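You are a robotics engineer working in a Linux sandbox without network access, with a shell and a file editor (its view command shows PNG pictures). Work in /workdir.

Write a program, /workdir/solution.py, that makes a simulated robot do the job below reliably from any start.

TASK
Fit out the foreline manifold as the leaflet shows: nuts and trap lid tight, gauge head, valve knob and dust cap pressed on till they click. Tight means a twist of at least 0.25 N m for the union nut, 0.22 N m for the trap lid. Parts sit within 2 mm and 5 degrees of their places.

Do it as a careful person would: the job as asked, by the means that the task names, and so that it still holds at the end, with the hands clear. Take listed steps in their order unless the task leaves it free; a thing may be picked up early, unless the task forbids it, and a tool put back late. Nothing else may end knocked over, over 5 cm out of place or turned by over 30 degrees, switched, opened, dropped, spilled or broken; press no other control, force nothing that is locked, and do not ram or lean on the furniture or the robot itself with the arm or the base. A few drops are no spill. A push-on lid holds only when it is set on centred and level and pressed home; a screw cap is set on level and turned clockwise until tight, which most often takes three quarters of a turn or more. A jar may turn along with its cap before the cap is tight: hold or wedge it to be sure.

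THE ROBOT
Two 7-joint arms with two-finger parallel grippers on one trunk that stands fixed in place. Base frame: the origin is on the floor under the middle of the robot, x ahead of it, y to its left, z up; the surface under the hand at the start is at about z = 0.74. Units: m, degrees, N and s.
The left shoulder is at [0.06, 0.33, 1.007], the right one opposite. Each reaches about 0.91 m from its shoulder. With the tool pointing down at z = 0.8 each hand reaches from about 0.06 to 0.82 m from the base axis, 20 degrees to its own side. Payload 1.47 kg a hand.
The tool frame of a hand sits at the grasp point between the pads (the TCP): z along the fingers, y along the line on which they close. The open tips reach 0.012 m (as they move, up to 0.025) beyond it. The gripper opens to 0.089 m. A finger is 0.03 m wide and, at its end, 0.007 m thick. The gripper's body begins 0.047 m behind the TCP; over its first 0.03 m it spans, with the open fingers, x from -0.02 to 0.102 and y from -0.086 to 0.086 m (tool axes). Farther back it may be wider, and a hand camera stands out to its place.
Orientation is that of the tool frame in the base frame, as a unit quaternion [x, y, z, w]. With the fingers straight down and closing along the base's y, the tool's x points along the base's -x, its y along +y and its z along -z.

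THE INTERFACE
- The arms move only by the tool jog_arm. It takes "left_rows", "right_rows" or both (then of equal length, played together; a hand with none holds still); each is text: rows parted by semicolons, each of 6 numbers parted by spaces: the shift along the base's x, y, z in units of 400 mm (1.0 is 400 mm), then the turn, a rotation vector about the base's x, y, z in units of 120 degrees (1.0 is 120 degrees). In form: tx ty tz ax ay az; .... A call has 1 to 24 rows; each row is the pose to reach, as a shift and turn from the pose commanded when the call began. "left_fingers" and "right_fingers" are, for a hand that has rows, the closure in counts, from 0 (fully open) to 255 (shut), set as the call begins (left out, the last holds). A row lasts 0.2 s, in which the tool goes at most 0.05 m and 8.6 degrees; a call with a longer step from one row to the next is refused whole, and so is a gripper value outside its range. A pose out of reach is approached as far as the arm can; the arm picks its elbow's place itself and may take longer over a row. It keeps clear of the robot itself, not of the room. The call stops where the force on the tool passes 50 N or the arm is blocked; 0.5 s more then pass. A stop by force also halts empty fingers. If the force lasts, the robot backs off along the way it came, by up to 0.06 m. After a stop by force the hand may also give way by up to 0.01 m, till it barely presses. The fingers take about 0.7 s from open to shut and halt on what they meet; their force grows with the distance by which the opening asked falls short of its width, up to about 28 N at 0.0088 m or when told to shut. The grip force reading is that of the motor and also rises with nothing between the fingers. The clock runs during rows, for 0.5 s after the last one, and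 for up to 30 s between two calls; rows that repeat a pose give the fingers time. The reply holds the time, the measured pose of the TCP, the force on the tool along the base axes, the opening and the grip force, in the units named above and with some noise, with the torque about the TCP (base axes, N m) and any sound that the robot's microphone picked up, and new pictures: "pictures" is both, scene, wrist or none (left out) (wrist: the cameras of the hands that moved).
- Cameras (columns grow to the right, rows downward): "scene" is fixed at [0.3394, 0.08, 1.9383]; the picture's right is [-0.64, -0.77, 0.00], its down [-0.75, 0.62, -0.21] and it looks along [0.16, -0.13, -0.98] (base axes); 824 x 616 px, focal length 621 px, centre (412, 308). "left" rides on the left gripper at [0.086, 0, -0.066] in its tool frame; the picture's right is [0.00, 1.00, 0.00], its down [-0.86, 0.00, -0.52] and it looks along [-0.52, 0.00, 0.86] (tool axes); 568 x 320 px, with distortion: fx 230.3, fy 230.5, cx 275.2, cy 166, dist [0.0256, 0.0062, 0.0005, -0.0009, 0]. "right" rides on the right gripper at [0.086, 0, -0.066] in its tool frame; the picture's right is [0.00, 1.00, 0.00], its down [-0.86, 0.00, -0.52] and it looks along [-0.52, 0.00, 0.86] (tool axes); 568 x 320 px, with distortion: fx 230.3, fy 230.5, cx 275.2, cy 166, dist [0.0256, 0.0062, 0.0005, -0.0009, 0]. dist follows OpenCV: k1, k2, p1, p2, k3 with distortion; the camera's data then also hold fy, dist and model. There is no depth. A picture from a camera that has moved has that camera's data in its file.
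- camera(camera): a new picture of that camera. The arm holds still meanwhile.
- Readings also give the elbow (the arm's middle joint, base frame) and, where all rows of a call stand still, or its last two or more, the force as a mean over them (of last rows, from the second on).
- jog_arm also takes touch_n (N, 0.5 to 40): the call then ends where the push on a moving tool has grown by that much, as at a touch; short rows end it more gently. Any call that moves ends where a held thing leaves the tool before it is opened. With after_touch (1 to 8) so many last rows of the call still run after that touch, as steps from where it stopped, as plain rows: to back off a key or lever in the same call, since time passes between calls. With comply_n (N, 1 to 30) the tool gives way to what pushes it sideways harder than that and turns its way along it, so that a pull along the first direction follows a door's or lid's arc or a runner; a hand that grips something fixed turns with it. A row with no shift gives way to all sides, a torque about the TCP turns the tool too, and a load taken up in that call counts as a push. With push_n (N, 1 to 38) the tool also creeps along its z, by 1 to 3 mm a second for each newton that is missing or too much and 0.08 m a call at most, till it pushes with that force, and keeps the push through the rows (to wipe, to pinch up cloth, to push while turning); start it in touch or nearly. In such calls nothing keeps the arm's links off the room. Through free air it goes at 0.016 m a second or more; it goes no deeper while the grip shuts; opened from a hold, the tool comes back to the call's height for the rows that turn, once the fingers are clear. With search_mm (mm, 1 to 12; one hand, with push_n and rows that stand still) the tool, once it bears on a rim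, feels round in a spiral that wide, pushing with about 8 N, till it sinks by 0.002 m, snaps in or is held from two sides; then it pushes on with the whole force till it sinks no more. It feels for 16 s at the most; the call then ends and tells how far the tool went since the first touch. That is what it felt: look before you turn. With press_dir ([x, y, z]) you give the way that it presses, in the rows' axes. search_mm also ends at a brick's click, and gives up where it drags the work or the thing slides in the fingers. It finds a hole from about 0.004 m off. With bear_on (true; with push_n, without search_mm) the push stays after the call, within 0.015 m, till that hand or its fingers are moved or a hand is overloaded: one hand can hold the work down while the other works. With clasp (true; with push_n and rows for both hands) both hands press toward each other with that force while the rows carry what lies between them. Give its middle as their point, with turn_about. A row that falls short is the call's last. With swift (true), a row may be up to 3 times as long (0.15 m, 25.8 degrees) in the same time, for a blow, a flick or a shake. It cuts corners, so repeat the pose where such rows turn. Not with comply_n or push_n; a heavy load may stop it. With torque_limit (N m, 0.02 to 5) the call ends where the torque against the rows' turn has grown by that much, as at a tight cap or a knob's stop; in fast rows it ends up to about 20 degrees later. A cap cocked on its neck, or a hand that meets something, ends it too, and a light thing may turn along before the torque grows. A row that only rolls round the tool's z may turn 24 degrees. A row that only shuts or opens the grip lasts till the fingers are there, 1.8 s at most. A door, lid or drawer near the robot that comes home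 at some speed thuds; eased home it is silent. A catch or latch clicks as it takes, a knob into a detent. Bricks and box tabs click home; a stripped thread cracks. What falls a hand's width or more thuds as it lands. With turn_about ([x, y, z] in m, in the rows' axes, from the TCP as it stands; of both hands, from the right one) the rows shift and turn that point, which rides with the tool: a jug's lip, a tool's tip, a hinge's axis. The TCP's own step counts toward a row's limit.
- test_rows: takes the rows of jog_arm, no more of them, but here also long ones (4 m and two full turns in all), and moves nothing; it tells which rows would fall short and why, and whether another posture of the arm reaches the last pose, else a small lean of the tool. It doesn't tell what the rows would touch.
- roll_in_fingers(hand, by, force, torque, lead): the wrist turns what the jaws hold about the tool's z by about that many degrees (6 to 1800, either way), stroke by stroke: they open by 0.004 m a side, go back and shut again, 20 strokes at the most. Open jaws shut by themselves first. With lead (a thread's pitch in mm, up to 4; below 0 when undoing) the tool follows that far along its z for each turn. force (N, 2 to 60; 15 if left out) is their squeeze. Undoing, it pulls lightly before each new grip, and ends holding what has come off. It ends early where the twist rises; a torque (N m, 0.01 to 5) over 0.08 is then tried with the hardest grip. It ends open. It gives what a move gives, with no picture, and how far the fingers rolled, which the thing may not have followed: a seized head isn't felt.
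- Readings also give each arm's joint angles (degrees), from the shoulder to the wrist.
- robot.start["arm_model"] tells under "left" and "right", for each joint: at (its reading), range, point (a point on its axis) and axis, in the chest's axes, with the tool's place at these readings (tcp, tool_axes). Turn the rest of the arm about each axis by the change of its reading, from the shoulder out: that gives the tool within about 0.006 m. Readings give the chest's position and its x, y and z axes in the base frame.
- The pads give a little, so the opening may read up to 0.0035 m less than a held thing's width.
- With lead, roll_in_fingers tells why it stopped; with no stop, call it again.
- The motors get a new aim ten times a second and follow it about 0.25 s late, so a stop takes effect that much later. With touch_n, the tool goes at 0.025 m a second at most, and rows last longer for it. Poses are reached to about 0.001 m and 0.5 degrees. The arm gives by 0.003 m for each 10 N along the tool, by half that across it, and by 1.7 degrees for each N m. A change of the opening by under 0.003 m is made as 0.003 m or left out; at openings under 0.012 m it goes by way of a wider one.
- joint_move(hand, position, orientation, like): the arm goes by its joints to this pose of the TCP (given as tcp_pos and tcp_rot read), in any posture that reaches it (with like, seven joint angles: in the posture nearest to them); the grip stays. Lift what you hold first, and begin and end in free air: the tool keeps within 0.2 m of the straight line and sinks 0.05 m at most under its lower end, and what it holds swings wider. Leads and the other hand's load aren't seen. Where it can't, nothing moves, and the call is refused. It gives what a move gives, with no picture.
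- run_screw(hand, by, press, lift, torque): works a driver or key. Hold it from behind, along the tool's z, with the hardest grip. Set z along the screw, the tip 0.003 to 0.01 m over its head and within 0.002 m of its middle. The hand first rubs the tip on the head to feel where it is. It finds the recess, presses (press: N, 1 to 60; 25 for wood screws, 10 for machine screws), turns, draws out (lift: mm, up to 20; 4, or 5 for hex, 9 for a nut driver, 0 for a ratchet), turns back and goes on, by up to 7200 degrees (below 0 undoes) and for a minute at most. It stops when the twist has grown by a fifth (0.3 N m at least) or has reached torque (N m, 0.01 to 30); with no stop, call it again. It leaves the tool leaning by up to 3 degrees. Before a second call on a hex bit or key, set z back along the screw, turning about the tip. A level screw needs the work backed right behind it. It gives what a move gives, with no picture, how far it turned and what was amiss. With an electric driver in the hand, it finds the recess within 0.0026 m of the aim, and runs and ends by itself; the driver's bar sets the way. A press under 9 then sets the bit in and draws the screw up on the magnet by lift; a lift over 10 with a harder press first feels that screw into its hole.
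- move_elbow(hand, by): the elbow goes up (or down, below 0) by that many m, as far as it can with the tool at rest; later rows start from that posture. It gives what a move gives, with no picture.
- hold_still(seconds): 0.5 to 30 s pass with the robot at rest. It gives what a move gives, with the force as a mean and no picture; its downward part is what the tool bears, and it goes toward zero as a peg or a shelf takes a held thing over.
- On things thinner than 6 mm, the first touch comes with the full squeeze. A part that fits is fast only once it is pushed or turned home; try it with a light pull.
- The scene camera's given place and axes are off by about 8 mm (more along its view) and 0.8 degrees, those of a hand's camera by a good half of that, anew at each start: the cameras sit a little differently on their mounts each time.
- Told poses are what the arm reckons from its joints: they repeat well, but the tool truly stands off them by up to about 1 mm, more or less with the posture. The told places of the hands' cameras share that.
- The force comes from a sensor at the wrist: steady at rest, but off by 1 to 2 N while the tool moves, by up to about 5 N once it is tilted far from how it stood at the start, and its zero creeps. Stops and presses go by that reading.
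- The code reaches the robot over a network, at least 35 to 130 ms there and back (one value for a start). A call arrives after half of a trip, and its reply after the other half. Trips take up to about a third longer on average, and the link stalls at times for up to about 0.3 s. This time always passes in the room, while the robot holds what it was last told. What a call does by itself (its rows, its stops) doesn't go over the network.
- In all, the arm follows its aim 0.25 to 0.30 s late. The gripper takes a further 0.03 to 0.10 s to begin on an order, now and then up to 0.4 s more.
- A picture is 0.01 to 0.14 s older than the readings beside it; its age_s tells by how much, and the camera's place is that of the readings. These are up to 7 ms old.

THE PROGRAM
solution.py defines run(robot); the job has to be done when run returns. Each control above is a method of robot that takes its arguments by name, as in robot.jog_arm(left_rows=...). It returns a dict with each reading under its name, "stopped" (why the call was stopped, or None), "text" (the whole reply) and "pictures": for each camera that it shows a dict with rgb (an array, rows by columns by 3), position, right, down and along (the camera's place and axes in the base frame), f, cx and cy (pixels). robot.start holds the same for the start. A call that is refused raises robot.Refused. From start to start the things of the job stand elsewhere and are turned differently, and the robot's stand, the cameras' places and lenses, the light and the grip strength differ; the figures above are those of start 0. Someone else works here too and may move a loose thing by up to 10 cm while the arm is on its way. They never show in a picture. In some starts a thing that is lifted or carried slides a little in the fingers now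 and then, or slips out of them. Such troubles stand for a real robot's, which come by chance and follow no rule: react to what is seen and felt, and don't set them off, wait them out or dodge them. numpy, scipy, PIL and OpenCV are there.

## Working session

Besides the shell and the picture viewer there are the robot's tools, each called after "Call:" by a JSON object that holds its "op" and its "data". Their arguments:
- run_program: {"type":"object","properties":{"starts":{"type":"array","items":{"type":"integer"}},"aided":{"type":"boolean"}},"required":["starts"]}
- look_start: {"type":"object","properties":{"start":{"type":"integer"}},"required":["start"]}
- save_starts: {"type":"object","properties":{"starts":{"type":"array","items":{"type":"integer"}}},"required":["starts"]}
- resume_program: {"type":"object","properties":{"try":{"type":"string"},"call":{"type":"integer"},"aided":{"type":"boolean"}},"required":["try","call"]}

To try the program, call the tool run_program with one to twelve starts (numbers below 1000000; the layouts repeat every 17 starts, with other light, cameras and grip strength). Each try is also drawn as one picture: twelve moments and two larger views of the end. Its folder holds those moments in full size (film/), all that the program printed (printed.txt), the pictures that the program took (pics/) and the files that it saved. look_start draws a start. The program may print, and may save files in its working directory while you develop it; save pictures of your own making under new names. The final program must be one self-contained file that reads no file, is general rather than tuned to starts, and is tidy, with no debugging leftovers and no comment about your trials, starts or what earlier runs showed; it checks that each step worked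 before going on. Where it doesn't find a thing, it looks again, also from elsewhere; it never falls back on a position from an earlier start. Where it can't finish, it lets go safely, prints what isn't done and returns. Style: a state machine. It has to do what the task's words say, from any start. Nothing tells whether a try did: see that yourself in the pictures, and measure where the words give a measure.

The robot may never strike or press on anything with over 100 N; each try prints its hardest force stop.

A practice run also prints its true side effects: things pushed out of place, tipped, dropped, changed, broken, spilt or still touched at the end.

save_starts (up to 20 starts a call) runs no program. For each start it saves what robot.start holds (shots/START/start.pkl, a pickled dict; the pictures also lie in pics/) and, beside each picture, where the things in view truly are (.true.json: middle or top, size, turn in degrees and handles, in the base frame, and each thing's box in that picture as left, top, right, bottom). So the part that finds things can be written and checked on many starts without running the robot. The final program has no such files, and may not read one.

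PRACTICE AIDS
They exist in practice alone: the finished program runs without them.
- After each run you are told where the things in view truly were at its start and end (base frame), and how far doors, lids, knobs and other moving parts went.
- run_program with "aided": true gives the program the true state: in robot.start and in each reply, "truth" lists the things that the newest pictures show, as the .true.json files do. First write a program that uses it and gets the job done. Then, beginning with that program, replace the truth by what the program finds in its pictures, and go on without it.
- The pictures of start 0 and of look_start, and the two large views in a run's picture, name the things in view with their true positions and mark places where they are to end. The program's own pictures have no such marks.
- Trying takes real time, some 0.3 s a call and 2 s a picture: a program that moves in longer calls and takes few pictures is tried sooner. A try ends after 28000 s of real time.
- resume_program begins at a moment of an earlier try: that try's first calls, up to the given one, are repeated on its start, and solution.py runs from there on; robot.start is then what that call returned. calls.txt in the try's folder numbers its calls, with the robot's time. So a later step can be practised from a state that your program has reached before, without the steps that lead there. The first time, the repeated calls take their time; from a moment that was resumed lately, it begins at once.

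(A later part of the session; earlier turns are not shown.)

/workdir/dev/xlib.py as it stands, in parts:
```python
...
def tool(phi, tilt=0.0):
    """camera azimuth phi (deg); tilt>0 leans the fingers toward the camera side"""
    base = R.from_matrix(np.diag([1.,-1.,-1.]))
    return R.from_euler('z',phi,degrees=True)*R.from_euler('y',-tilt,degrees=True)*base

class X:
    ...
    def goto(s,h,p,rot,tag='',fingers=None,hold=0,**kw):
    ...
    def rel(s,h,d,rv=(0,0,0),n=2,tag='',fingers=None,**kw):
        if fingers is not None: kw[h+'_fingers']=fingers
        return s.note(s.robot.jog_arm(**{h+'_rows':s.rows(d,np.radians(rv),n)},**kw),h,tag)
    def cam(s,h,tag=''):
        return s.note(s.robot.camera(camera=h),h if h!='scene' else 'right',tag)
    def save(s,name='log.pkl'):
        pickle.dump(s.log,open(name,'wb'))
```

View /tmp/a.png

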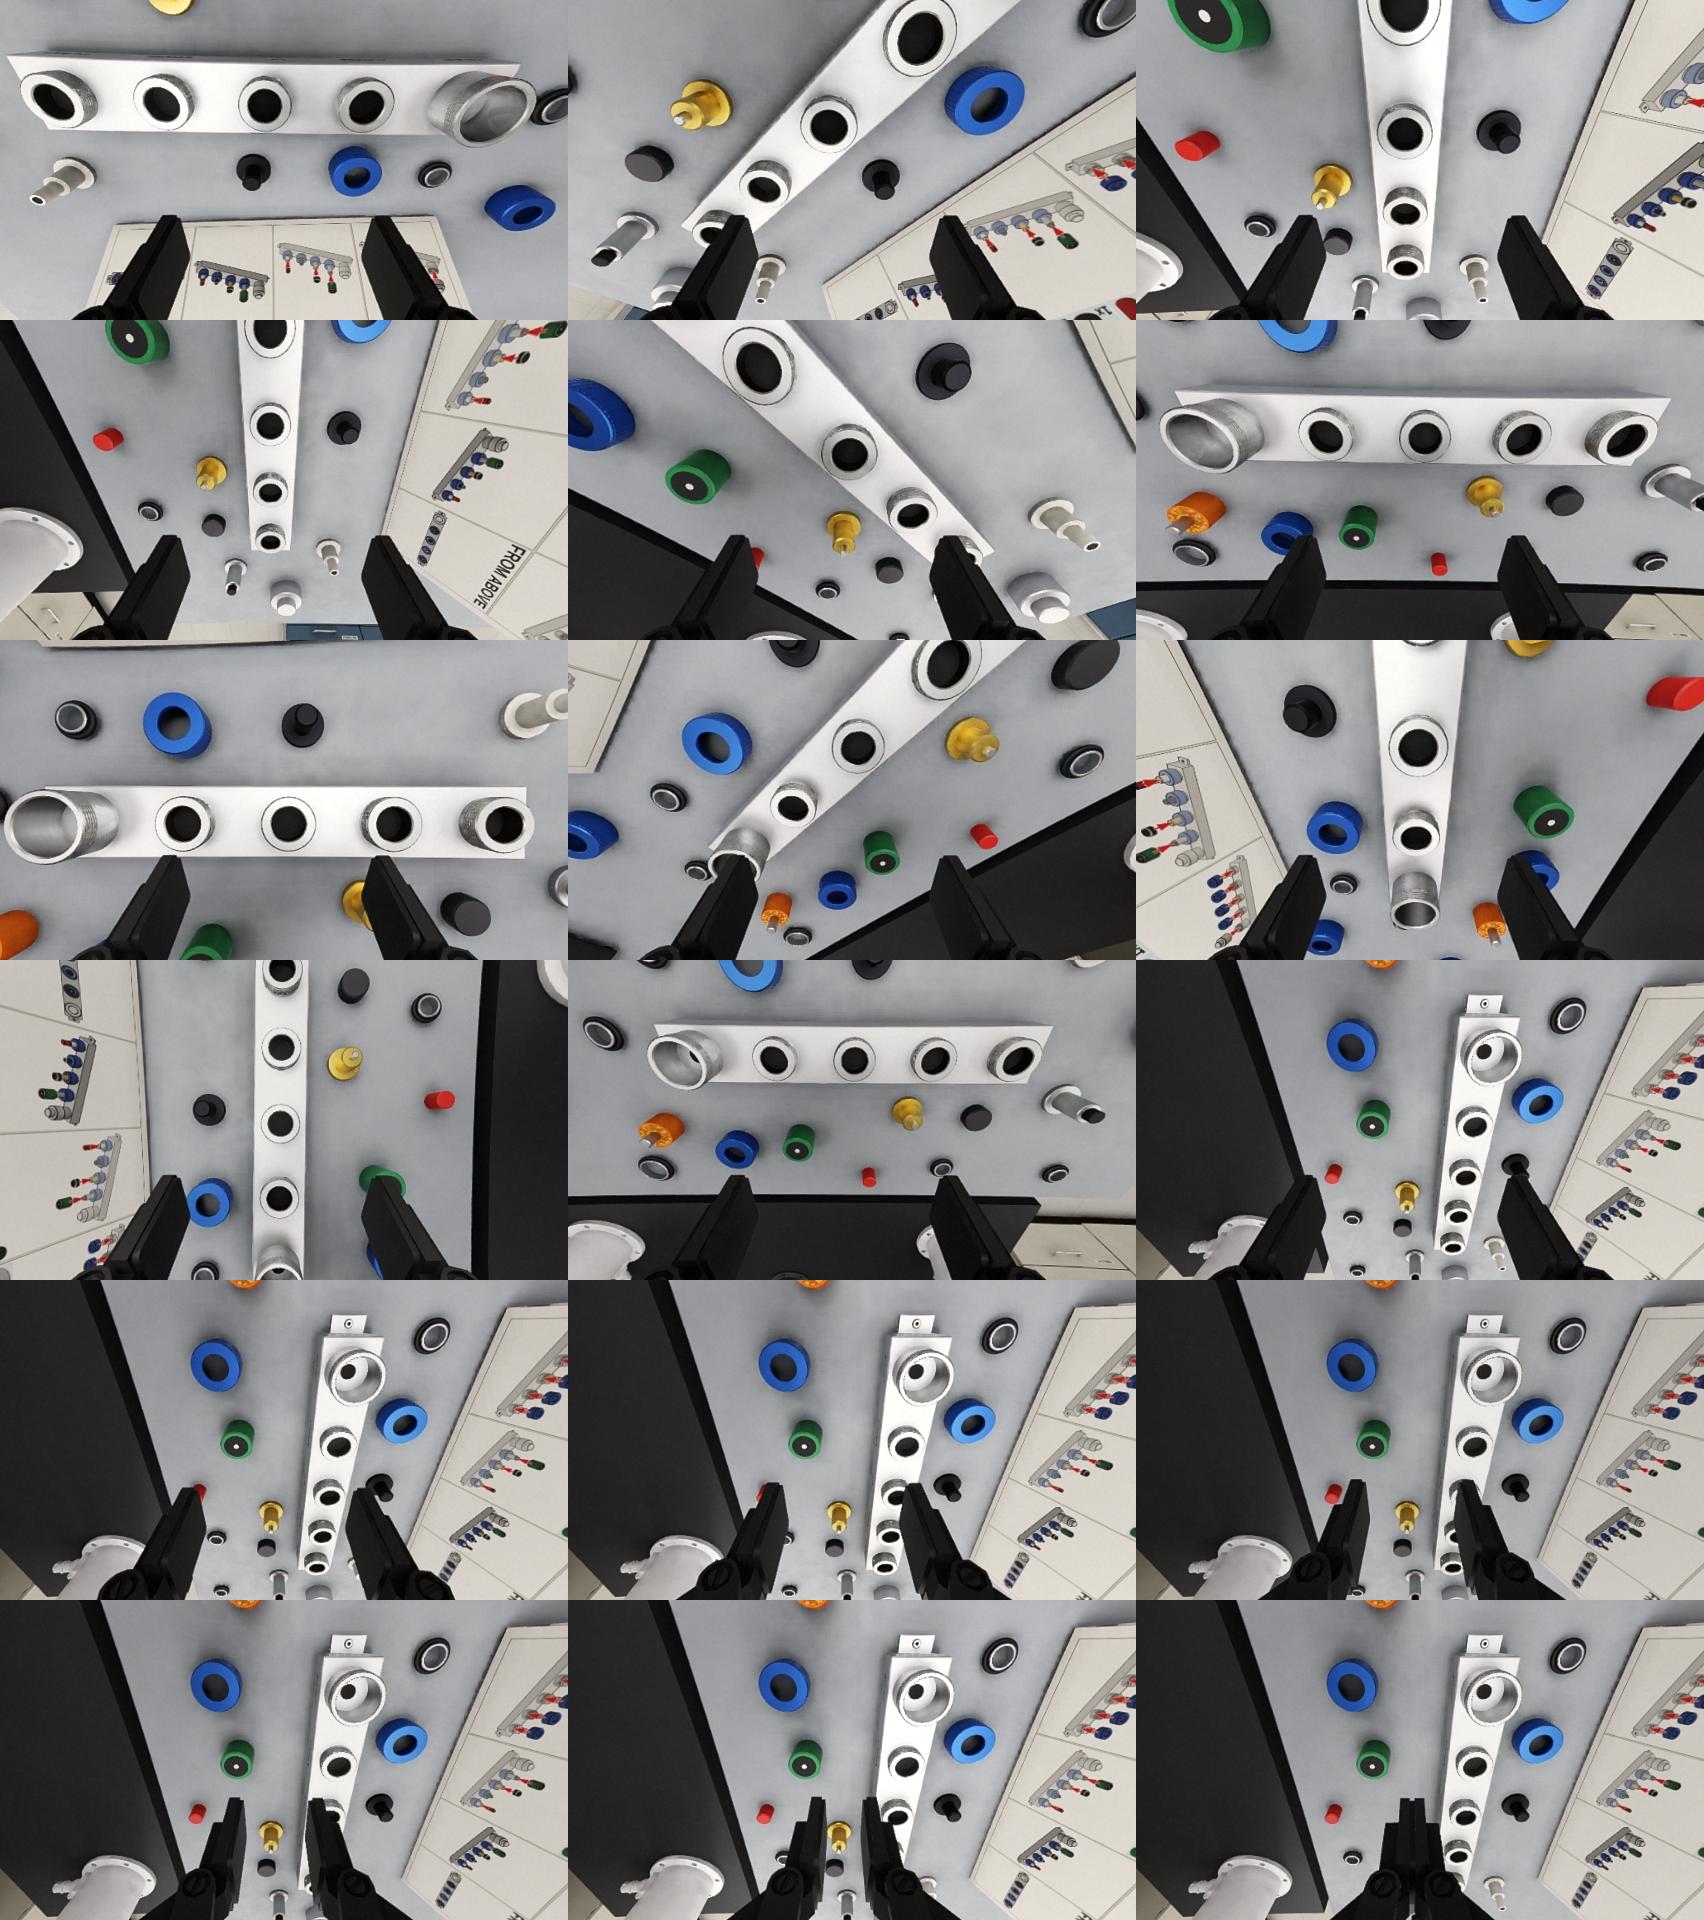

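View /tmp/b.png

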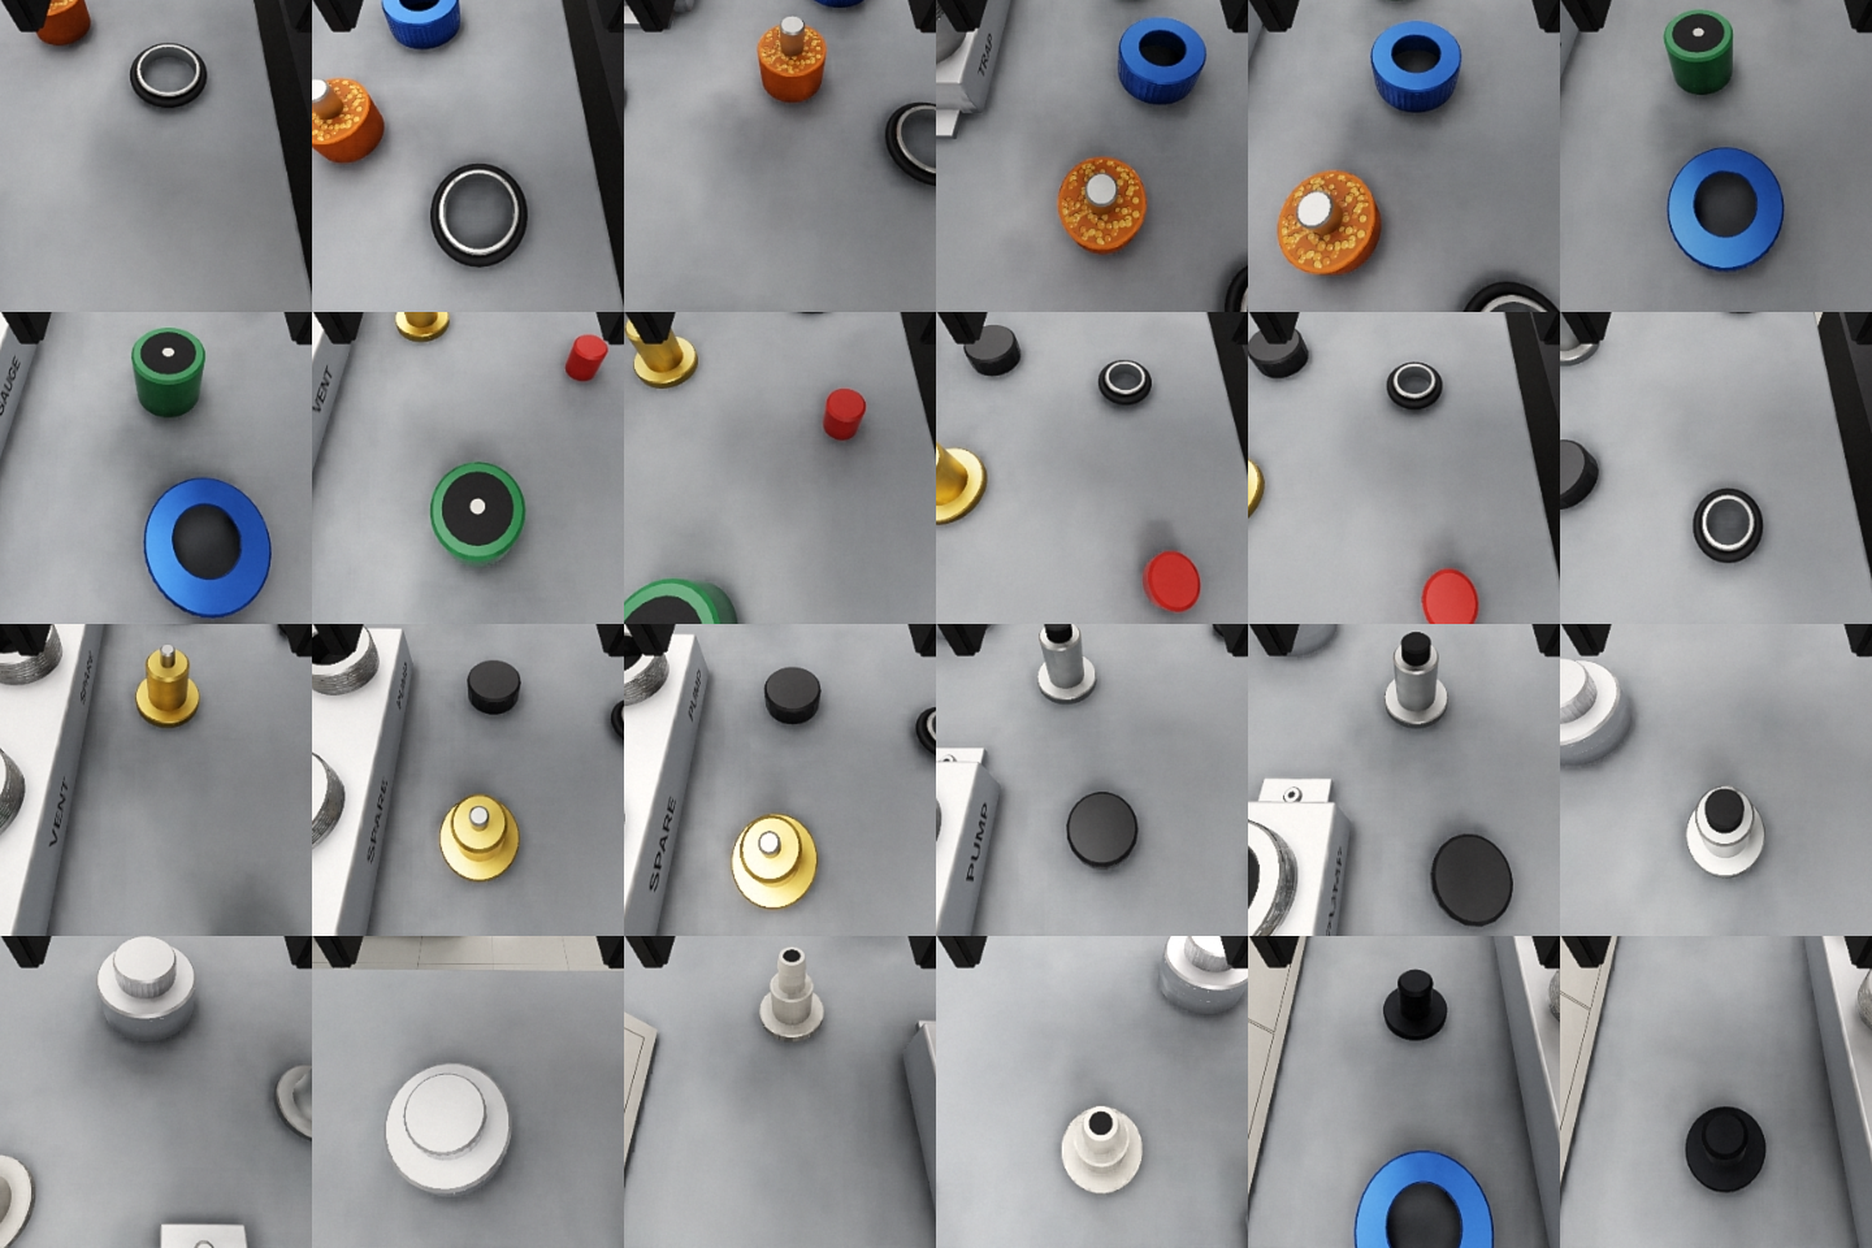

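```bash
cd /workdir; cat > dev/geo.py <<'EOF'
import numpy as np, cv2, pickle
from scipy.spatial.transform import Rotation as R
from scipy.ndimage import map_coordinates
from scipy.optimize import least_squares
np.set_printoptions(precision=4,suppress=True,linewidth=200)
class V:
    def __init__(s,p,c=None):
        s.p=p; s.rgb=p['rgb']; s.pos0=np.array(p['position'],float); M=np.array([p['right'],p['down'],p['along']],float).T
        u,_,vt=np.linalg.svd(M); s.M0=u@vt
        s.fx=p['f']; s.fy=p.get('fy',p['f']); s.cx=p['cx']; s.cy=p['cy']; s.dist=np.array(p.get('dist',[0]*5),float)
        s.gray=cv2.cvtColor(s.rgb,cv2.COLOR_RGB2GRAY).astype(np.float32)
        s.set(np.zeros(6) if c is None else c)
    def set(s,c):
        s.pos=s.pos0+s.M0@c[:3]; s.M=s.M0@R.from_rotvec(c[3:6]).as_matrix(); s.fs=1+(c[6] if len(c)>6 else 0); s.dc=c[7:9] if len(c)>8 else (0,0); s.dk=c[9] if len(c)>9 else 0
    def proj(s,P):
        q=(np.asarray(P)-s.pos)@s.M; x=q[...,0]/q[...,2]; y=q[...,1]/q[...,2]
        k1,k2,p1,p2,k3=s.dist; k1=k1+s.dk; r2=x*x+y*y; g=1+r2*(k1+r2*(k2+r2*k3))
        return np.stack([s.fs*s.fx*(x*g+2*p1*x*y+p2*(r2+2*x*x))+s.cx+s.dc[0], s.fs*s.fy*(y*g+p1*(r2+2*y*y)+2*p2*x*y)+s.cy+s.dc[1]],-1)
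    def ray(s,uv):
        uv=np.asarray(uv,float); xd=(uv[...,0]-s.cx-s.dc[0])/s.fx/s.fs; yd=(uv[...,1]-s.cy-s.dc[1])/s.fy/s.fs; x,y=xd,yd
        k1,k2,p1,p2,k3=s.dist; k1=k1+s.dk
        for _ in range(12):
            r2=x*x+y*y; g=1+r2*(k1+r2*(k2+r2*k3))
            x,y=(xd-2*p1*x*y-p2*(r2+2*x*x))/g,(yd-p1*(r2+2*y*y)-2*p2*x*y)/g
        return np.stack([x,y,np.ones_like(x)],-1)@s.M.T
    def onz(s,uv,z):
        d=s.ray(uv); return s.pos+d*((z-s.pos[2])/d[...,2])[...,None]
EOF
cat > dev/cal1.py <<'EOF'
from geo import *
L=pickle.load(open('../runs/004_start8/log.pkl','rb'))
views=[V(l[2]['right']) for l in L[:12]]
obs=[]
for i,v in enumerate(views):
    g=v.gray; n,lab,st,ce=cv2.connectedComponentsWithStats((g<90).astype(np.uint8))
    for k in range(1,n):
        x,y,w,h,a=st[k]
        if a<150 or a>2500 or x<3 or y<3 or x+w>565 or y+h>317: continue
        m=(lab==k).astype(np.uint8); ring=cv2.dilate(m,np.ones((9,9),np.uint8))-cv2.dilate(m,np.ones((5,5),np.uint8))
        if np.median(g[ring>0])<190: continue
        P=v.onz(ce[k],0.79)
        if abs(P[0]-0.425)>0.03: continue
        el=cv2.fitEllipse(cv2.findContours(m,0,1)[0][0])
        if abs(np.pi*el[1][0]*el[1][1]/4/a-0.93)>0.1: continue
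        t=np.linspace(0,2*np.pi,48,endpoint=False); A=np.radians(el[2]); Rm=np.array([[np.cos(A),-np.sin(A)],[np.sin(A),np.cos(A)]])
        p=np.array(el[0])+(np.stack([el[1][0]/2*np.cos(t),el[1][1]/2*np.sin(t)],1))@Rm.T
        nn=np.stack([np.cos(t)/el[1][0],np.sin(t)/el[1][1]],1)@Rm.T; nn/=np.linalg.norm(nn,axis=1)[:,None]
        s=np.arange(-3,4.01,0.1); q=p[:,None]+s[None,:,None]*nn[:,None]
        pr=map_coordinates(g,[q[...,1],q[...,0]],order=1)
        mid=(pr[:,:10].mean(1)+pr[:,-12:].mean(1))/2
        idx=np.argmax(pr>mid[:,None],1); e=p+nn*(s[idx]-0.05)[:,None]
        obs.append((i,P,e))
ys=np.array([o[1][1] for o in obs]); y0=ys.max(); port=np.round((y0-ys)/0.085).astype(int)
print([(o[0],p) for o,p in zip(obs,port)])
def res(x,nc,split=False):
    c=np.zeros(10); c[:nc]=x[:nc]; P=x[10:18].reshape(4,2); z,r=x[18:20]
    for v in views: v.set(c)
    out=[]
    for (i,_,e),p in zip(obs,port):
        q=views[i].onz(e,z)[:,:2]-P[p]; out.append((np.linalg.norm(q,axis=1)-r)*1000)
    return out if split else np.concatenate(out+[x[nc:10]])
P0=np.array([np.mean([o[1][:2] for o,p in zip(obs,port) if p==k],0) for k in range(4)])
for nc in (6,7,10):
    x=least_squares(res,np.r_[np.zeros(10),P0.ravel(),0.79,0.012],args=(nc,),loss='soft_l1',f_scale=0.3,x_scale='jac').x
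    print(nc,'rms',res(x,nc).std(),'t mm',x[:3]*1e3,'rot',np.degrees(x[3:6]),x[6:10],'z,r',x[18:]); P=x[10:18].reshape(4,2); print(P.ravel(),np.linalg.norm(np.diff(P,axis=0),axis=1))
    if nc==6: np.save('c8.npy',x[:6]); 
    s=''
    for (i,_,e),p in zip(obs,port):
        q=views[i].onz(e,x[18])[:,:2]-P[p]; A=np.c_[2*q,np.ones(len(q))]; cc=np.linalg.lstsq(A,(q*q).sum(1),rcond=None)[0]
        s+='%d/%d(%.2f %.2f r%.2f) '%(i,p,cc[0]*1e3,cc[1]*1e3,np.sqrt(cc[2]+cc[0]**2+cc[1]**2)*1e3)
    if nc!=7: print(s)
EOF
cd dev; python3 cal1.py
```

```text
[(0, np.int64(4)), (0, np.int64(3)), (0, np.int64(2)), (1, np.int64(1)), (1, np.int64(2)), (1, np.int64(3)), (2, np.int64(2)), (2, np.int64(3)), (2, np.int64(4)), (3, np.int64(2)), (3, np.int64(3)), (3, np.int64(4)), (4, np.int64(1)), (4, np.int64(3)), (5, np.int64(1)), (5, np.int64(3)), (5, np.int64(4)), (6, np.int64(1)), (6, np.int64(2)), (6, np.int64(3)), (6, np.int64(4)), (7, np.int64(2)), (7, np.int64(1)), (8, np.int64(2)), (8, np.int64(1)), (9, np.int64(3)), (9, np.int64(2)), (9, np.int64(1)), (10, np.int64(1)), (10, np.int64(2)), (10, np.int64(4)), (10, np.int64(3)), (11, np.int64(0)), (11, np.int64(1)), (11, np.int64(2))]Traceback (most recent call last):
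  File "/workdir/dev/cal1.py", line 35, in <module>
    x=least_squares(res,np.r_[np.zeros(10),P0.ravel(),0.79,0.012],args=(nc,),loss='soft_l1',f_scale=0.3,x_scale='jac').x
      ~~~~~~~~~~~~~^^^^^^^^^^^^^^^^^^^^^^^^^^^^^^^^^^^^^^^^^^^^^^^^^^^^^^^^^^^^^^^^^^^^^^^^^^^^^^^^^^^^^^^^^^^^^^^^^^^
    return func(*args, **kwargs)
    vector_fun = VectorFunction(
        fun_wrapped,
    ...<6 lines>...
        workers=workers
    )
    self._update_fun()
    ~~~~~~~~~~~~~~~~^^
    self.f = self.fun_wrapped(xp_copy(self.x))
             ~~~~~~~~~~~~~~~~^^^^^^^^^^^^^^^^^
    return np.atleast_1d(self.fun(x))
                         ~~~~~~~~^^^
    return self.f(x, *self.args, **self.kwargs)
           ~~~~~~^^^^^^^^^^^^^^^^^^^^^^^^^^^^^^
  File "/workdir/dev/cal1.py", line 31, in res
    q=views[i].onz(e,z)[:,:2]-P[p]; out.append((np.linalg.norm(q,axis=1)-r)*1000)
                              ~^^^
IndexError: index 4 is out of bounds for axis 0 with size 4
```

```bash
cd /workdir/dev; sed -i 's/if abs(P\[0\]-0.425)>0.03: continue/if abs(P[0]-0.425)>0.03 or P[1]>0.02: continue/; /^print(\[(o\[0\],p)/d' cal1.py; python3 cal1.py 2>&1 | tail -12
```

```text
6 rms 0.30044005491252573 t mm [-1.0076 -1.2247 -3.9627] rot [-0.2608  0.3211 -0.3952] [-0. -0.  0. -0.] z,r [0.7892 0.0135]
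[ 0.425  -0.0504  0.4248 -0.1304  0.4246 -0.2103  0.4244 -0.2904] [0.0799 0.0799 0.0801]
0/3(0.18 0.48 r13.38) 0/2(0.07 0.08 r13.57) 0/1(-0.09 0.04 r13.59) 1/0(-0.07 -0.44 r13.63) 1/1(-0.12 -0.15 r13.65) 1/2(-0.08 -0.33 r13.42) 2/1(0.02 -0.02 r13.56) 2/2(-0.09 -0.14 r13.41) 2/3(-0.07 -0.37 r13.19) 3/1(-0.02 0.18 r13.65) 3/2(-0.10 0.37 r13.37) 3/3(-0.10 0.28 r13.22) 4/0(0.18 -0.14 r13.53) 4/2(-0.06 0.03 r13.41) 5/0(-0.20 -0.20 r13.50) 5/2(-0.18 -0.19 r13.56) 5/3(-0.26 -0.25 r13.49) 6/0(0.34 -0.06 r13.66) 6/1(0.21 -0.13 r13.68) 6/2(0.24 -0.20 r13.61) 6/3(0.17 -0.22 r13.48) 7/1(0.14 -0.16 r13.49) 7/0(0.06 0.05 r13.49) 8/1(-0.03 -0.21 r13.57) 8/0(0.05 0.25 r13.48) 9/2(-0.10 0.37 r13.58) 9/1(-0.09 0.26 r13.63) 9/0(0.04 0.24 r13.56) 10/0(-0.02 0.09 r13.49) 10/1(0.23 0.14 r13.41) 10/3(0.02 0.13 r13.47) 10/2(0.25 0.09 r13.55) 11/0(-0.28 0.22 r13.49) 11/1(-0.23 0.14 r13.28) 
7 rms 0.30018403162881363 t mm [-0.9954 -1.191  -3.6954] rot [-0.2518  0.3175 -0.3925] [-0.0015  0.      0.      0.    ] z,r [0.7892 0.0135]
[ 0.425  -0.0504  0.4248 -0.1304  0.4246 -0.2103  0.4244 -0.2904] [0.0799 0.0799 0.0801]
10 rms 0.2792914147746965 t mm [-1.2311 -1.4459 -2.4201] rot [-0.1764  0.2198 -0.3854] [-0.0055 -0.6895 -0.6314 -0.0071] z,r [0.7893 0.0135]
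[ 0.425  -0.0505  0.4249 -0.1304  0.4246 -0.2102  0.4244 -0.2906] [0.0799 0.0798 0.0804]
0/3(-0.13 0.06 r13.50) 0/2(0.01 0.00 r13.60) 0/1(-0.06 0.06 r13.57) 1/0(-0.12 -0.57 r13.62) 1/1(-0.12 -0.16 r13.61) 1/2(-0.05 -0.28 r13.43) 2/1(-0.01 -0.04 r13.52) 2/2(-0.04 -0.10 r13.39) 2/3(-0.00 -0.18 r13.22) 3/1(0.02 0.13 r13.65) 3/2(0.02 0.21 r13.38) 3/3(0.04 0.30 r13.24) 4/0(0.18 -0.11 r13.54) 4/2(-0.08 0.13 r13.39) 5/0(-0.18 -0.20 r13.51) 5/2(-0.20 -0.13 r13.56) 5/3(-0.20 -0.16 r13.55) 6/0(0.38 -0.11 r13.65) 6/1(0.25 -0.08 r13.63) 6/2(0.29 0.00 r13.59) 6/3(0.17 0.01 r13.53) 7/1(0.08 -0.09 r13.47) 7/0(0.00 0.04 r13.49) 8/1(-0.02 -0.14 r13.53) 8/0(0.04 0.20 r13.45) 9/2(-0.17 0.35 r13.60) 9/1(-0.18 0.33 r13.62) 9/0(-0.03 0.32 r13.56) 10/0(0.01 0.14 r13.52) 10/1(0.15 0.08 r13.42) 10/3(0.09 0.05 r13.53) 10/2(0.23 -0.05 r13.56) 11/0(-0.21 0.20 r13.49) 11/1(-0.08 -0.05 r13.30) 
```

```bash
cd /workdir/dev; cat > prof.py <<'EOF'
from geo import *
from PIL import Image, ImageDraw
L=pickle.load(open('../runs/004_start8/log.pkl','rb')); c=np.load('c8.npy')
views=[V(l[2]['right'],c) for l in L]
T={'ring':(0.248,-0.272),'tube':(0.363,-0.396),'valve':(0.346,-0.205),'stop':(0.513,-0.146),'nozzle':(0.52,-0.349),'cart':(0.321,0.121),'lring':(0.245,0.166),'nut':(0.286,0.032),'head':(0.303,-0.059),'knob':(0.338,-0.296),'cap':None,'lid':None,'port':(0.4248,-0.1304),'trap':(0.4252,0.0296)}
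names=[l[0] for l in L]
def tri(obs):
    A=np.zeros((3,3));b=np.zeros(3)
    for n,uv in obs:
        v=views[names.index(n)]; d=v.ray(np.array(uv)); d/=np.linalg.norm(d); M=np.eye(3)-np.outer(d,d); A+=M; b+=M@v.pos
    return np.linalg.solve(A,b)
def px(x,y): return (165+239-(x%312)/1.3, 239-(y%312)/1.3)
cap=tri([('cap_a',px(845,405)),('cap_b',px(1172,581)),('head_b',px(590,349))]); lid=tri([('lid_a',px(144,959)),('lid_b',px(445,1113))])
print(cap,lid); T['cap']=cap[:2]; T['lid']=lid[:2]
# side projections: resample on the vertical plane through the axis, facing the camera, for the most oblique near views
tiles=[]
for k,p in T.items():
    p=np.array(p); best=[]
    for v in views:
        z0=0.79 if k in('port','trap') else 0.76
        uv=v.proj(np.r_[p,z0]); d=np.r_[p,z0]-v.pos
        if not(40<uv[0]<528 and 30<uv[1]<(200 if not 215<uv[0]<345 else 290)) or d@v.M[:,2]<0: continue
        best.append((np.hypot(*d[:2])/np.linalg.norm(d)/np.linalg.norm(d)**0.7,v))
    v=max(best,key=lambda b:b[0])[1]
    d=p-v.pos[:2]; d/=np.linalg.norm(d); e=np.array([d[1],-d[0]])
    zb=0.77 if k in('port','trap') else 0.74
    a=np.arange(-40,40,0.2)/1e3; z=zb+np.arange(70,-25,-0.2)/1e3
    P=np.zeros((len(z),len(a),3)); P[...,:2]=p+a[None,:,None]*e; P[...,2]=z[:,None]
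    uv=v.proj(P).astype(np.float32); im=Image.fromarray(cv2.remap(v.rgb,uv[...,0],uv[...,1],cv2.INTER_CUBIC)); D=ImageDraw.Draw(im)
    for i in range(-40,41,5):
        for j in range(0,70,5): D.ellipse([200+i*5-1,350-j*5-1,200+i*5+1,350-j*5+1] if (i%10==0 and j%10==0) else [200+i*5,350-j*5,200+i*5+1,350-j*5+1],fill=(255,0,255))
    for j in range(0,70,10): D.text((2,345-j*5),str(j),fill=(255,255,0))
    D.text((100,2),k,fill=(255,255,0)); tiles.append(np.array(im))
h,w=tiles[0].shape[:2]; W=np.zeros((h*3,w*5,3),np.uint8)
for i,t in enumerate(tiles): W[i//5*h:i//5*h+h,i%5*w:i%5*w+w]=t
Image.fromarray(W).save('/tmp/a.png'); pickle.dump(T,open('T8.pkl','wb'))
EOF
python3 prof.py
```

```text
[ 0.2327 -0.1596  0.7609] [ 0.4527 -0.4615  0.7804]
```

View /tmp/a.png

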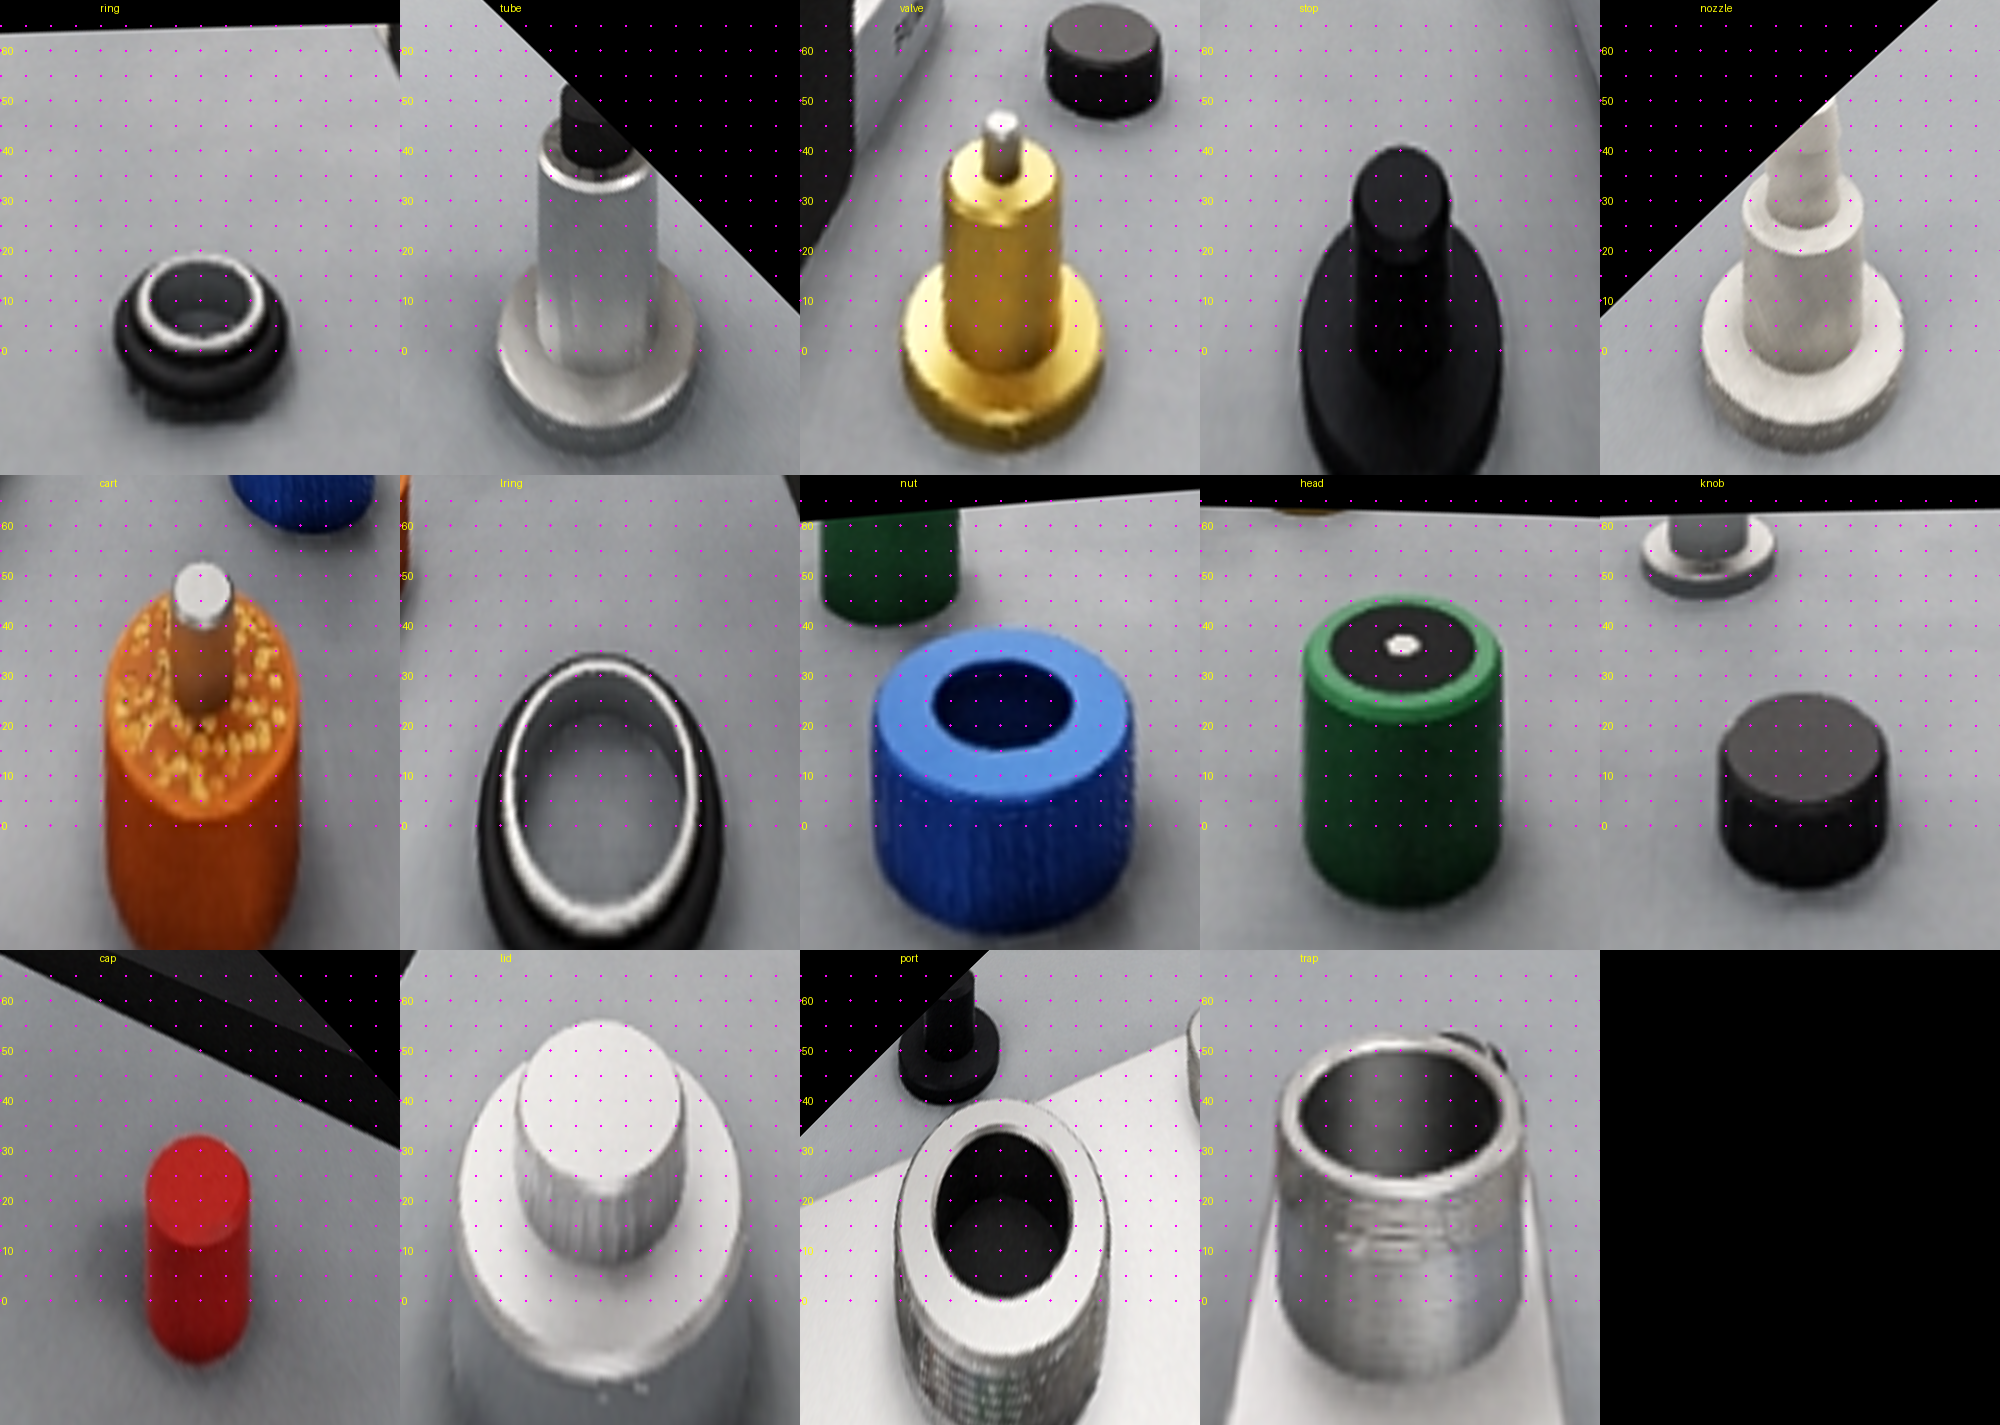

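```bash
cd /workdir; cat >> dev/xlib.py <<'EOF'
def tip(w): return 0.012+np.sqrt(0.055**2-(0.035465-(0.0889-w)/2)**2)-0.042039
def cnt(w): return int(np.clip(round((0.0887-w)/0.000349),0,255))
TH={'ring':(0.248,-0.272),'tube':(0.363,-0.396),'valve':(0.346,-0.205),'stop':(0.513,-0.146),'nozzle':(0.52,-0.349),'cart':(0.321,0.121),'lring':(0.245,0.166),'nut':(0.286,0.032),'head':(0.303,-0.059),'knob':(0.338,-0.296),'cap':(0.2327,-0.1596),'lid':(0.4527,-0.4615)}
# width, height of finger tips
GR={'ring':(0.035,0.002),'lring':(0.049,0.002),'tube':(0.024,0.018),'valve':(0.0235,0.015),'stop':(0.019,0.012),'nozzle':(0.024,0.012),'cart':(0.012,0.031),'nut':(0.052,0.006),'head':(0.04,0.012),'knob':(0.034,0.003),'cap':(0.0206,0.006),'lid':(0.034,0.027)}
EOF
cat > dev/e2.py <<'EOF'
def run(robot):
    x=X(robot); h='right'
    x.goto('left',[0.35,0.3,1.0],tool(180))
    x.goto('left',[0.35,0.3,1.0],tool(90))
    x.goto('left',[0.36,0.30,0.98],tool(90,-45))
    x.goto('left',[0.36,0.30,0.98],R.from_matrix(np.array([[0,0,1],[-1,0,0],[0,-1,0.]]).T))
    x.goto(h,[0.33,-0.3,1.0],tool(90))
    x.goto(h,[0.28,-0.37,0.77],tool(90),fingers=cnt(0.045))
    x.rel(h,[0,0,-0.015],n=15,tag='touch45',touch_n=2)
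    x.rel(h,[0,0,0.003],tag='up')
    x.rel(h,[0,0,-0.006],n=12,tag='touch45',touch_n=2)
    x.rel(h,[0,0,0.02],tag='up',fingers=0)
    x.rel(h,[0,0,-0.04],n=20,tag='touch89',touch_n=2)
    x.rel(h,[0,0,0.1],n=4)
    x.goto('left',[0.36,0.085,0.94],R.from_matrix(np.array([[0,0,1],[-1,0,0],[0,-1,0.]]).T))
    for k in ['ring','valve','knob','cap','head','tube','lid','nozzle','stop','nut']:
        p=TH[k]; w,zt=GR[k]
        if k=='nut': x.rel('left',[0,0.2,0.1],n=6)
        x.goto(h,[p[0],p[1],0.87],tool(90),fingers=cnt(w+0.016))
        x.goto(h,[p[0],p[1],0.74+zt+tip(w)],tool(90),k+'_pre',hold=2,pictures='wrist')
        x.rel(h,[0,0,0],n=5,tag=k+'_grip',fingers=255)
        x.goto(h,[p[0],p[1],0.88],tool(90),k+'_held',hold=2,pictures='wrist')
        x.goto(h,[0.36,-0.2,1.0],tool(90))
        x.goto(h,[0.36,-0.02,1.0],tool(90,90))
        if k=='nut': x.rel('left',[0,-0.2,-0.1],n=6)
        x.cam('left',k+'_under')
        if k=='nut': x.rel('left',[0,0.2,0.1],n=6)
        x.goto(h,[0.36,-0.2,1.0],tool(90))
        x.goto(h,[p[0],p[1],0.87],tool(90))
        x.goto(h,[p[0],p[1],0.7405+zt+tip(w)],tool(90),k+'_back',hold=2,pictures='wrist')
        x.rel(h,[0,0,0],n=4,fingers=cnt(w+0.016))
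        x.goto(h,[p[0],p[1],0.87],tool(90))
    x.save()
EOF
cat dev/xlib.py dev/e2.py > solution.py
```

```text
(no output)
```

Call:
{"op": "run_program", "data": {"starts": [8]}}

```text
start 8: the program ran to its end; ended at 260 s after 136 calls; force stops 0; side effects: none; picture: runs/005_start8/film.png
truly, at the start (base frame, m): small centring ring middle [0.438, 0.141, 0.745], turned 44.0 degrees; gauge tube middle [0.363, -0.396, 0.766], turned -72.0 degrees; small centring ring middle [0.248, -0.272, 0.745], turned 56.0 degrees; valve housing middle [0.346, -0.205, 0.763], turned -107.0 degrees; small centring ring middle [0.516, 0.062, 0.745], turned 57.0 degrees; blanking stopper middle [0.513, -0.146, 0.756], turned -42.0 degrees; small centring ring middle [0.239, -0.447, 0.745], turned 164.0 degrees; hose nozzle middle [0.52, -0.349, 0.765], turned -119.0 degrees; drying cartridge middle [0.321, 0.121, 0.763], turned 31.0 degrees; large centring ring middle [0.245, 0.166, 0.745], turned 83.0 degrees; union nut middle [0.557, 0.169, 0.752], turned -108.0 degrees; union nut middle [0.286, 0.032, 0.752], turned -47.0 degrees; union nut middle [0.36, 0.274, 0.752], turned 123.0 degrees; union nut middle [0.508, -0.033, 0.752], turned -94.0 degrees; gauge head middle [0.303, -0.059, 0.758], turned -13.0 degrees; valve knob middle [0.338, -0.296, 0.748], turned 27.0 degrees
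truly, at the end (base frame, m): small centring ring middle [0.438, 0.141, 0.745], turned 44.0 degrees; gauge tube middle [0.364, -0.396, 0.766], turned -73.0 degrees; small centring ring middle [0.248, -0.272, 0.745], turned 56.0 degrees; valve housing middle [0.345, -0.205, 0.763], turned -106.0 degrees; small centring ring middle [0.516, 0.062, 0.745], turned 57.0 degrees; blanking stopper middle [0.512, -0.21, 0.756], turned -42.0 degrees; small centring ring middle [0.239, -0.447, 0.745], turned 164.0 degrees; hose nozzle middle [0.52, -0.349, 0.765], turned -119.0 degrees; drying cartridge middle [0.321, 0.121, 0.763], turned 31.0 degrees; large centring ring middle [0.245, 0.166, 0.745], turned 83.0 degrees; union nut middle [0.557, 0.169, 0.752], turned -108.0 degrees; union nut middle [0.285, 0.031, 0.752], turned -46.0 degrees; union nut middle [0.36, 0.274, 0.752], turned 123.0 degrees; union nut middle [0.508, -0.033, 0.752], turned -94.0 degrees; gauge head middle [0.303, -0.059, 0.758], turned -12.0 degrees; valve knob middle [0.338, -0.297, 0.748], turned 27.0 degrees
 J [56.2, -92.1, -84.6, 148.3, 1.2, 65.3, -85.0] None []
 t 234.0 [0.2849, 0.0324, 0.8692] [0.708, 0.707, 0.001, 0.001] F [0.6, 0.3, 0.7] T [-0.01, 0.09, -0.01] w 0.0679 0.1 J [122.6, -0.5, -64.4, 134.6, -0.8, 45.6, -31.2] None []
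nut_pre t 235.7 [0.2869, 0.032, 0.7688] [0.707, 0.707, 0.001, -0.001] F [1.1, 0.0, 0.1] T [0.02, 0.15, 0.01] w 0.0679 0.1 J [111.1, 22.4, -50.9, 136.3, 32.5, 33.4, -55.6] None []
nut_grip t 237.5 [0.2869, 0.032, 0.7689] [0.707, 0.707, 0.001, 0.0] F [0.9, 0.2, 0.3] T [-0.01, 0.1, 0.01] w 0.0505 28.1 J [111.1, 22.3, -50.9, 136.4, 32.4, 33.3, -55.6] None []
nut_held t 239.2 [0.2858, 0.032, 0.88] [0.707, 0.707, -0.004, 0.0] F [0.8, -0.2, -0.6] T [0.05, 0.12, 0.0] w 0.0505 27.8 J [131.5, -3.7, -73.1, 133.4, -4.5, 48.2, -28.6] None []
 t 241.2 [0.3595, -0.2, 1.0] [0.707, 0.708, 0.002, -0.001] F [0.5, 0.3, -0.4] T [-0.02, 0.08, 0.0] w 0.0505 28.0 J [89.9, -51.5, -48.8, 136.4, -36.2, 84.3, -31.6] None []
 t 244.3 [0.3608, -0.0199, 1.0003] [0.499, 0.502, 0.5, -0.5] F [0.7, 0.3, -1.2] T [0.11, -0.01, 0.09] w 0.0505 27.6 J [103.6, -99.7, -101.2, 158.4, -46.9, 9.1, -57.0] None []
 t 246.1 [0.3597, 0.0852, 0.9392] [-0.5, 0.5, -0.5, -0.5] F [0.5, 1.1, 1.1] T [0.18, 0.02, -0.06] w 0.0887 0.0 J [86.6, -92.1, -104.7, 162.1, -8.2, 20.8, -97.0] None []
nut_under t 246.1 [0.3597, 0.0852, 0.9392] [-0.5, 0.5, -0.5, -0.5] F [0.5, 1.1, 1.1] T [0.18, 0.02, -0.06] w 0.0887 0.0 J [86.6, -92.1, -104.7, 162.1, -8.2, 20.8, -97.0] None ['taken']
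 t 248.1 [0.3594, 0.2852, 1.0397] [0.501, -0.5, 0.501, 0.498] F [0.3, 1.1, 1.3] T [0.19, 0.01, -0.05] w 0.0887 0.0 J [56.1, -91.8, -84.5, 148.3, 1.4, 65.3, -85.2] None []
 t 251.1 [0.36, -0.2007, 0.9999] [0.708, 0.707, 0.0, 0.002] F [0.7, 0.1, -0.5] T [0.01, 0.1, 0.0] w 0.0505 27.8 J [89.7, -50.9, -48.7, 136.2, -36.0, 84.4, -31.6] None []
 t 254.0 [0.2864, 0.0321, 0.87] [0.708, 0.706, 0.004, -0.001] F [0.6, -0.1, -0.3] T [0.03, 0.08, 0.0] w 0.0505 27.7 J [137.5, -2.2, -79.3, 134.8, -3.0, 45.3, -29.7] None []
nut_back t 256.4 [0.2854, 0.0319, 0.7687] [0.707, 0.707, -0.002, 0.001] F [0.8, 0.0, 0.7] T [0.01, 0.1, 0.0] w 0.0505 27.8 J [114.0, 23.8, -53.8, 136.1, 34.9, 34.7, -57.2] None []
 t 258.1 [0.2855, 0.0317, 0.768] [0.707, 0.707, -0.002, 0.0] F [0.8, 0.1, 0.5] T [0.0, 0.12, 0.0] w 0.0688 0.0 J [113.8, 23.9, -53.5, 136.1, 35.2, 34.6, -57.4] None []
 t 259.6 [0.2858, 0.0327, 0.87] [0.707, 0.707, -0.002, 0.001] F [0.6, 0.1, -0.1] T [0.0, 0.11, -0.01] w 0.0688 0.2 J [141.0, -0.1, -83.0, 134.1, -0.1, 46.1, -31.9] None []
```

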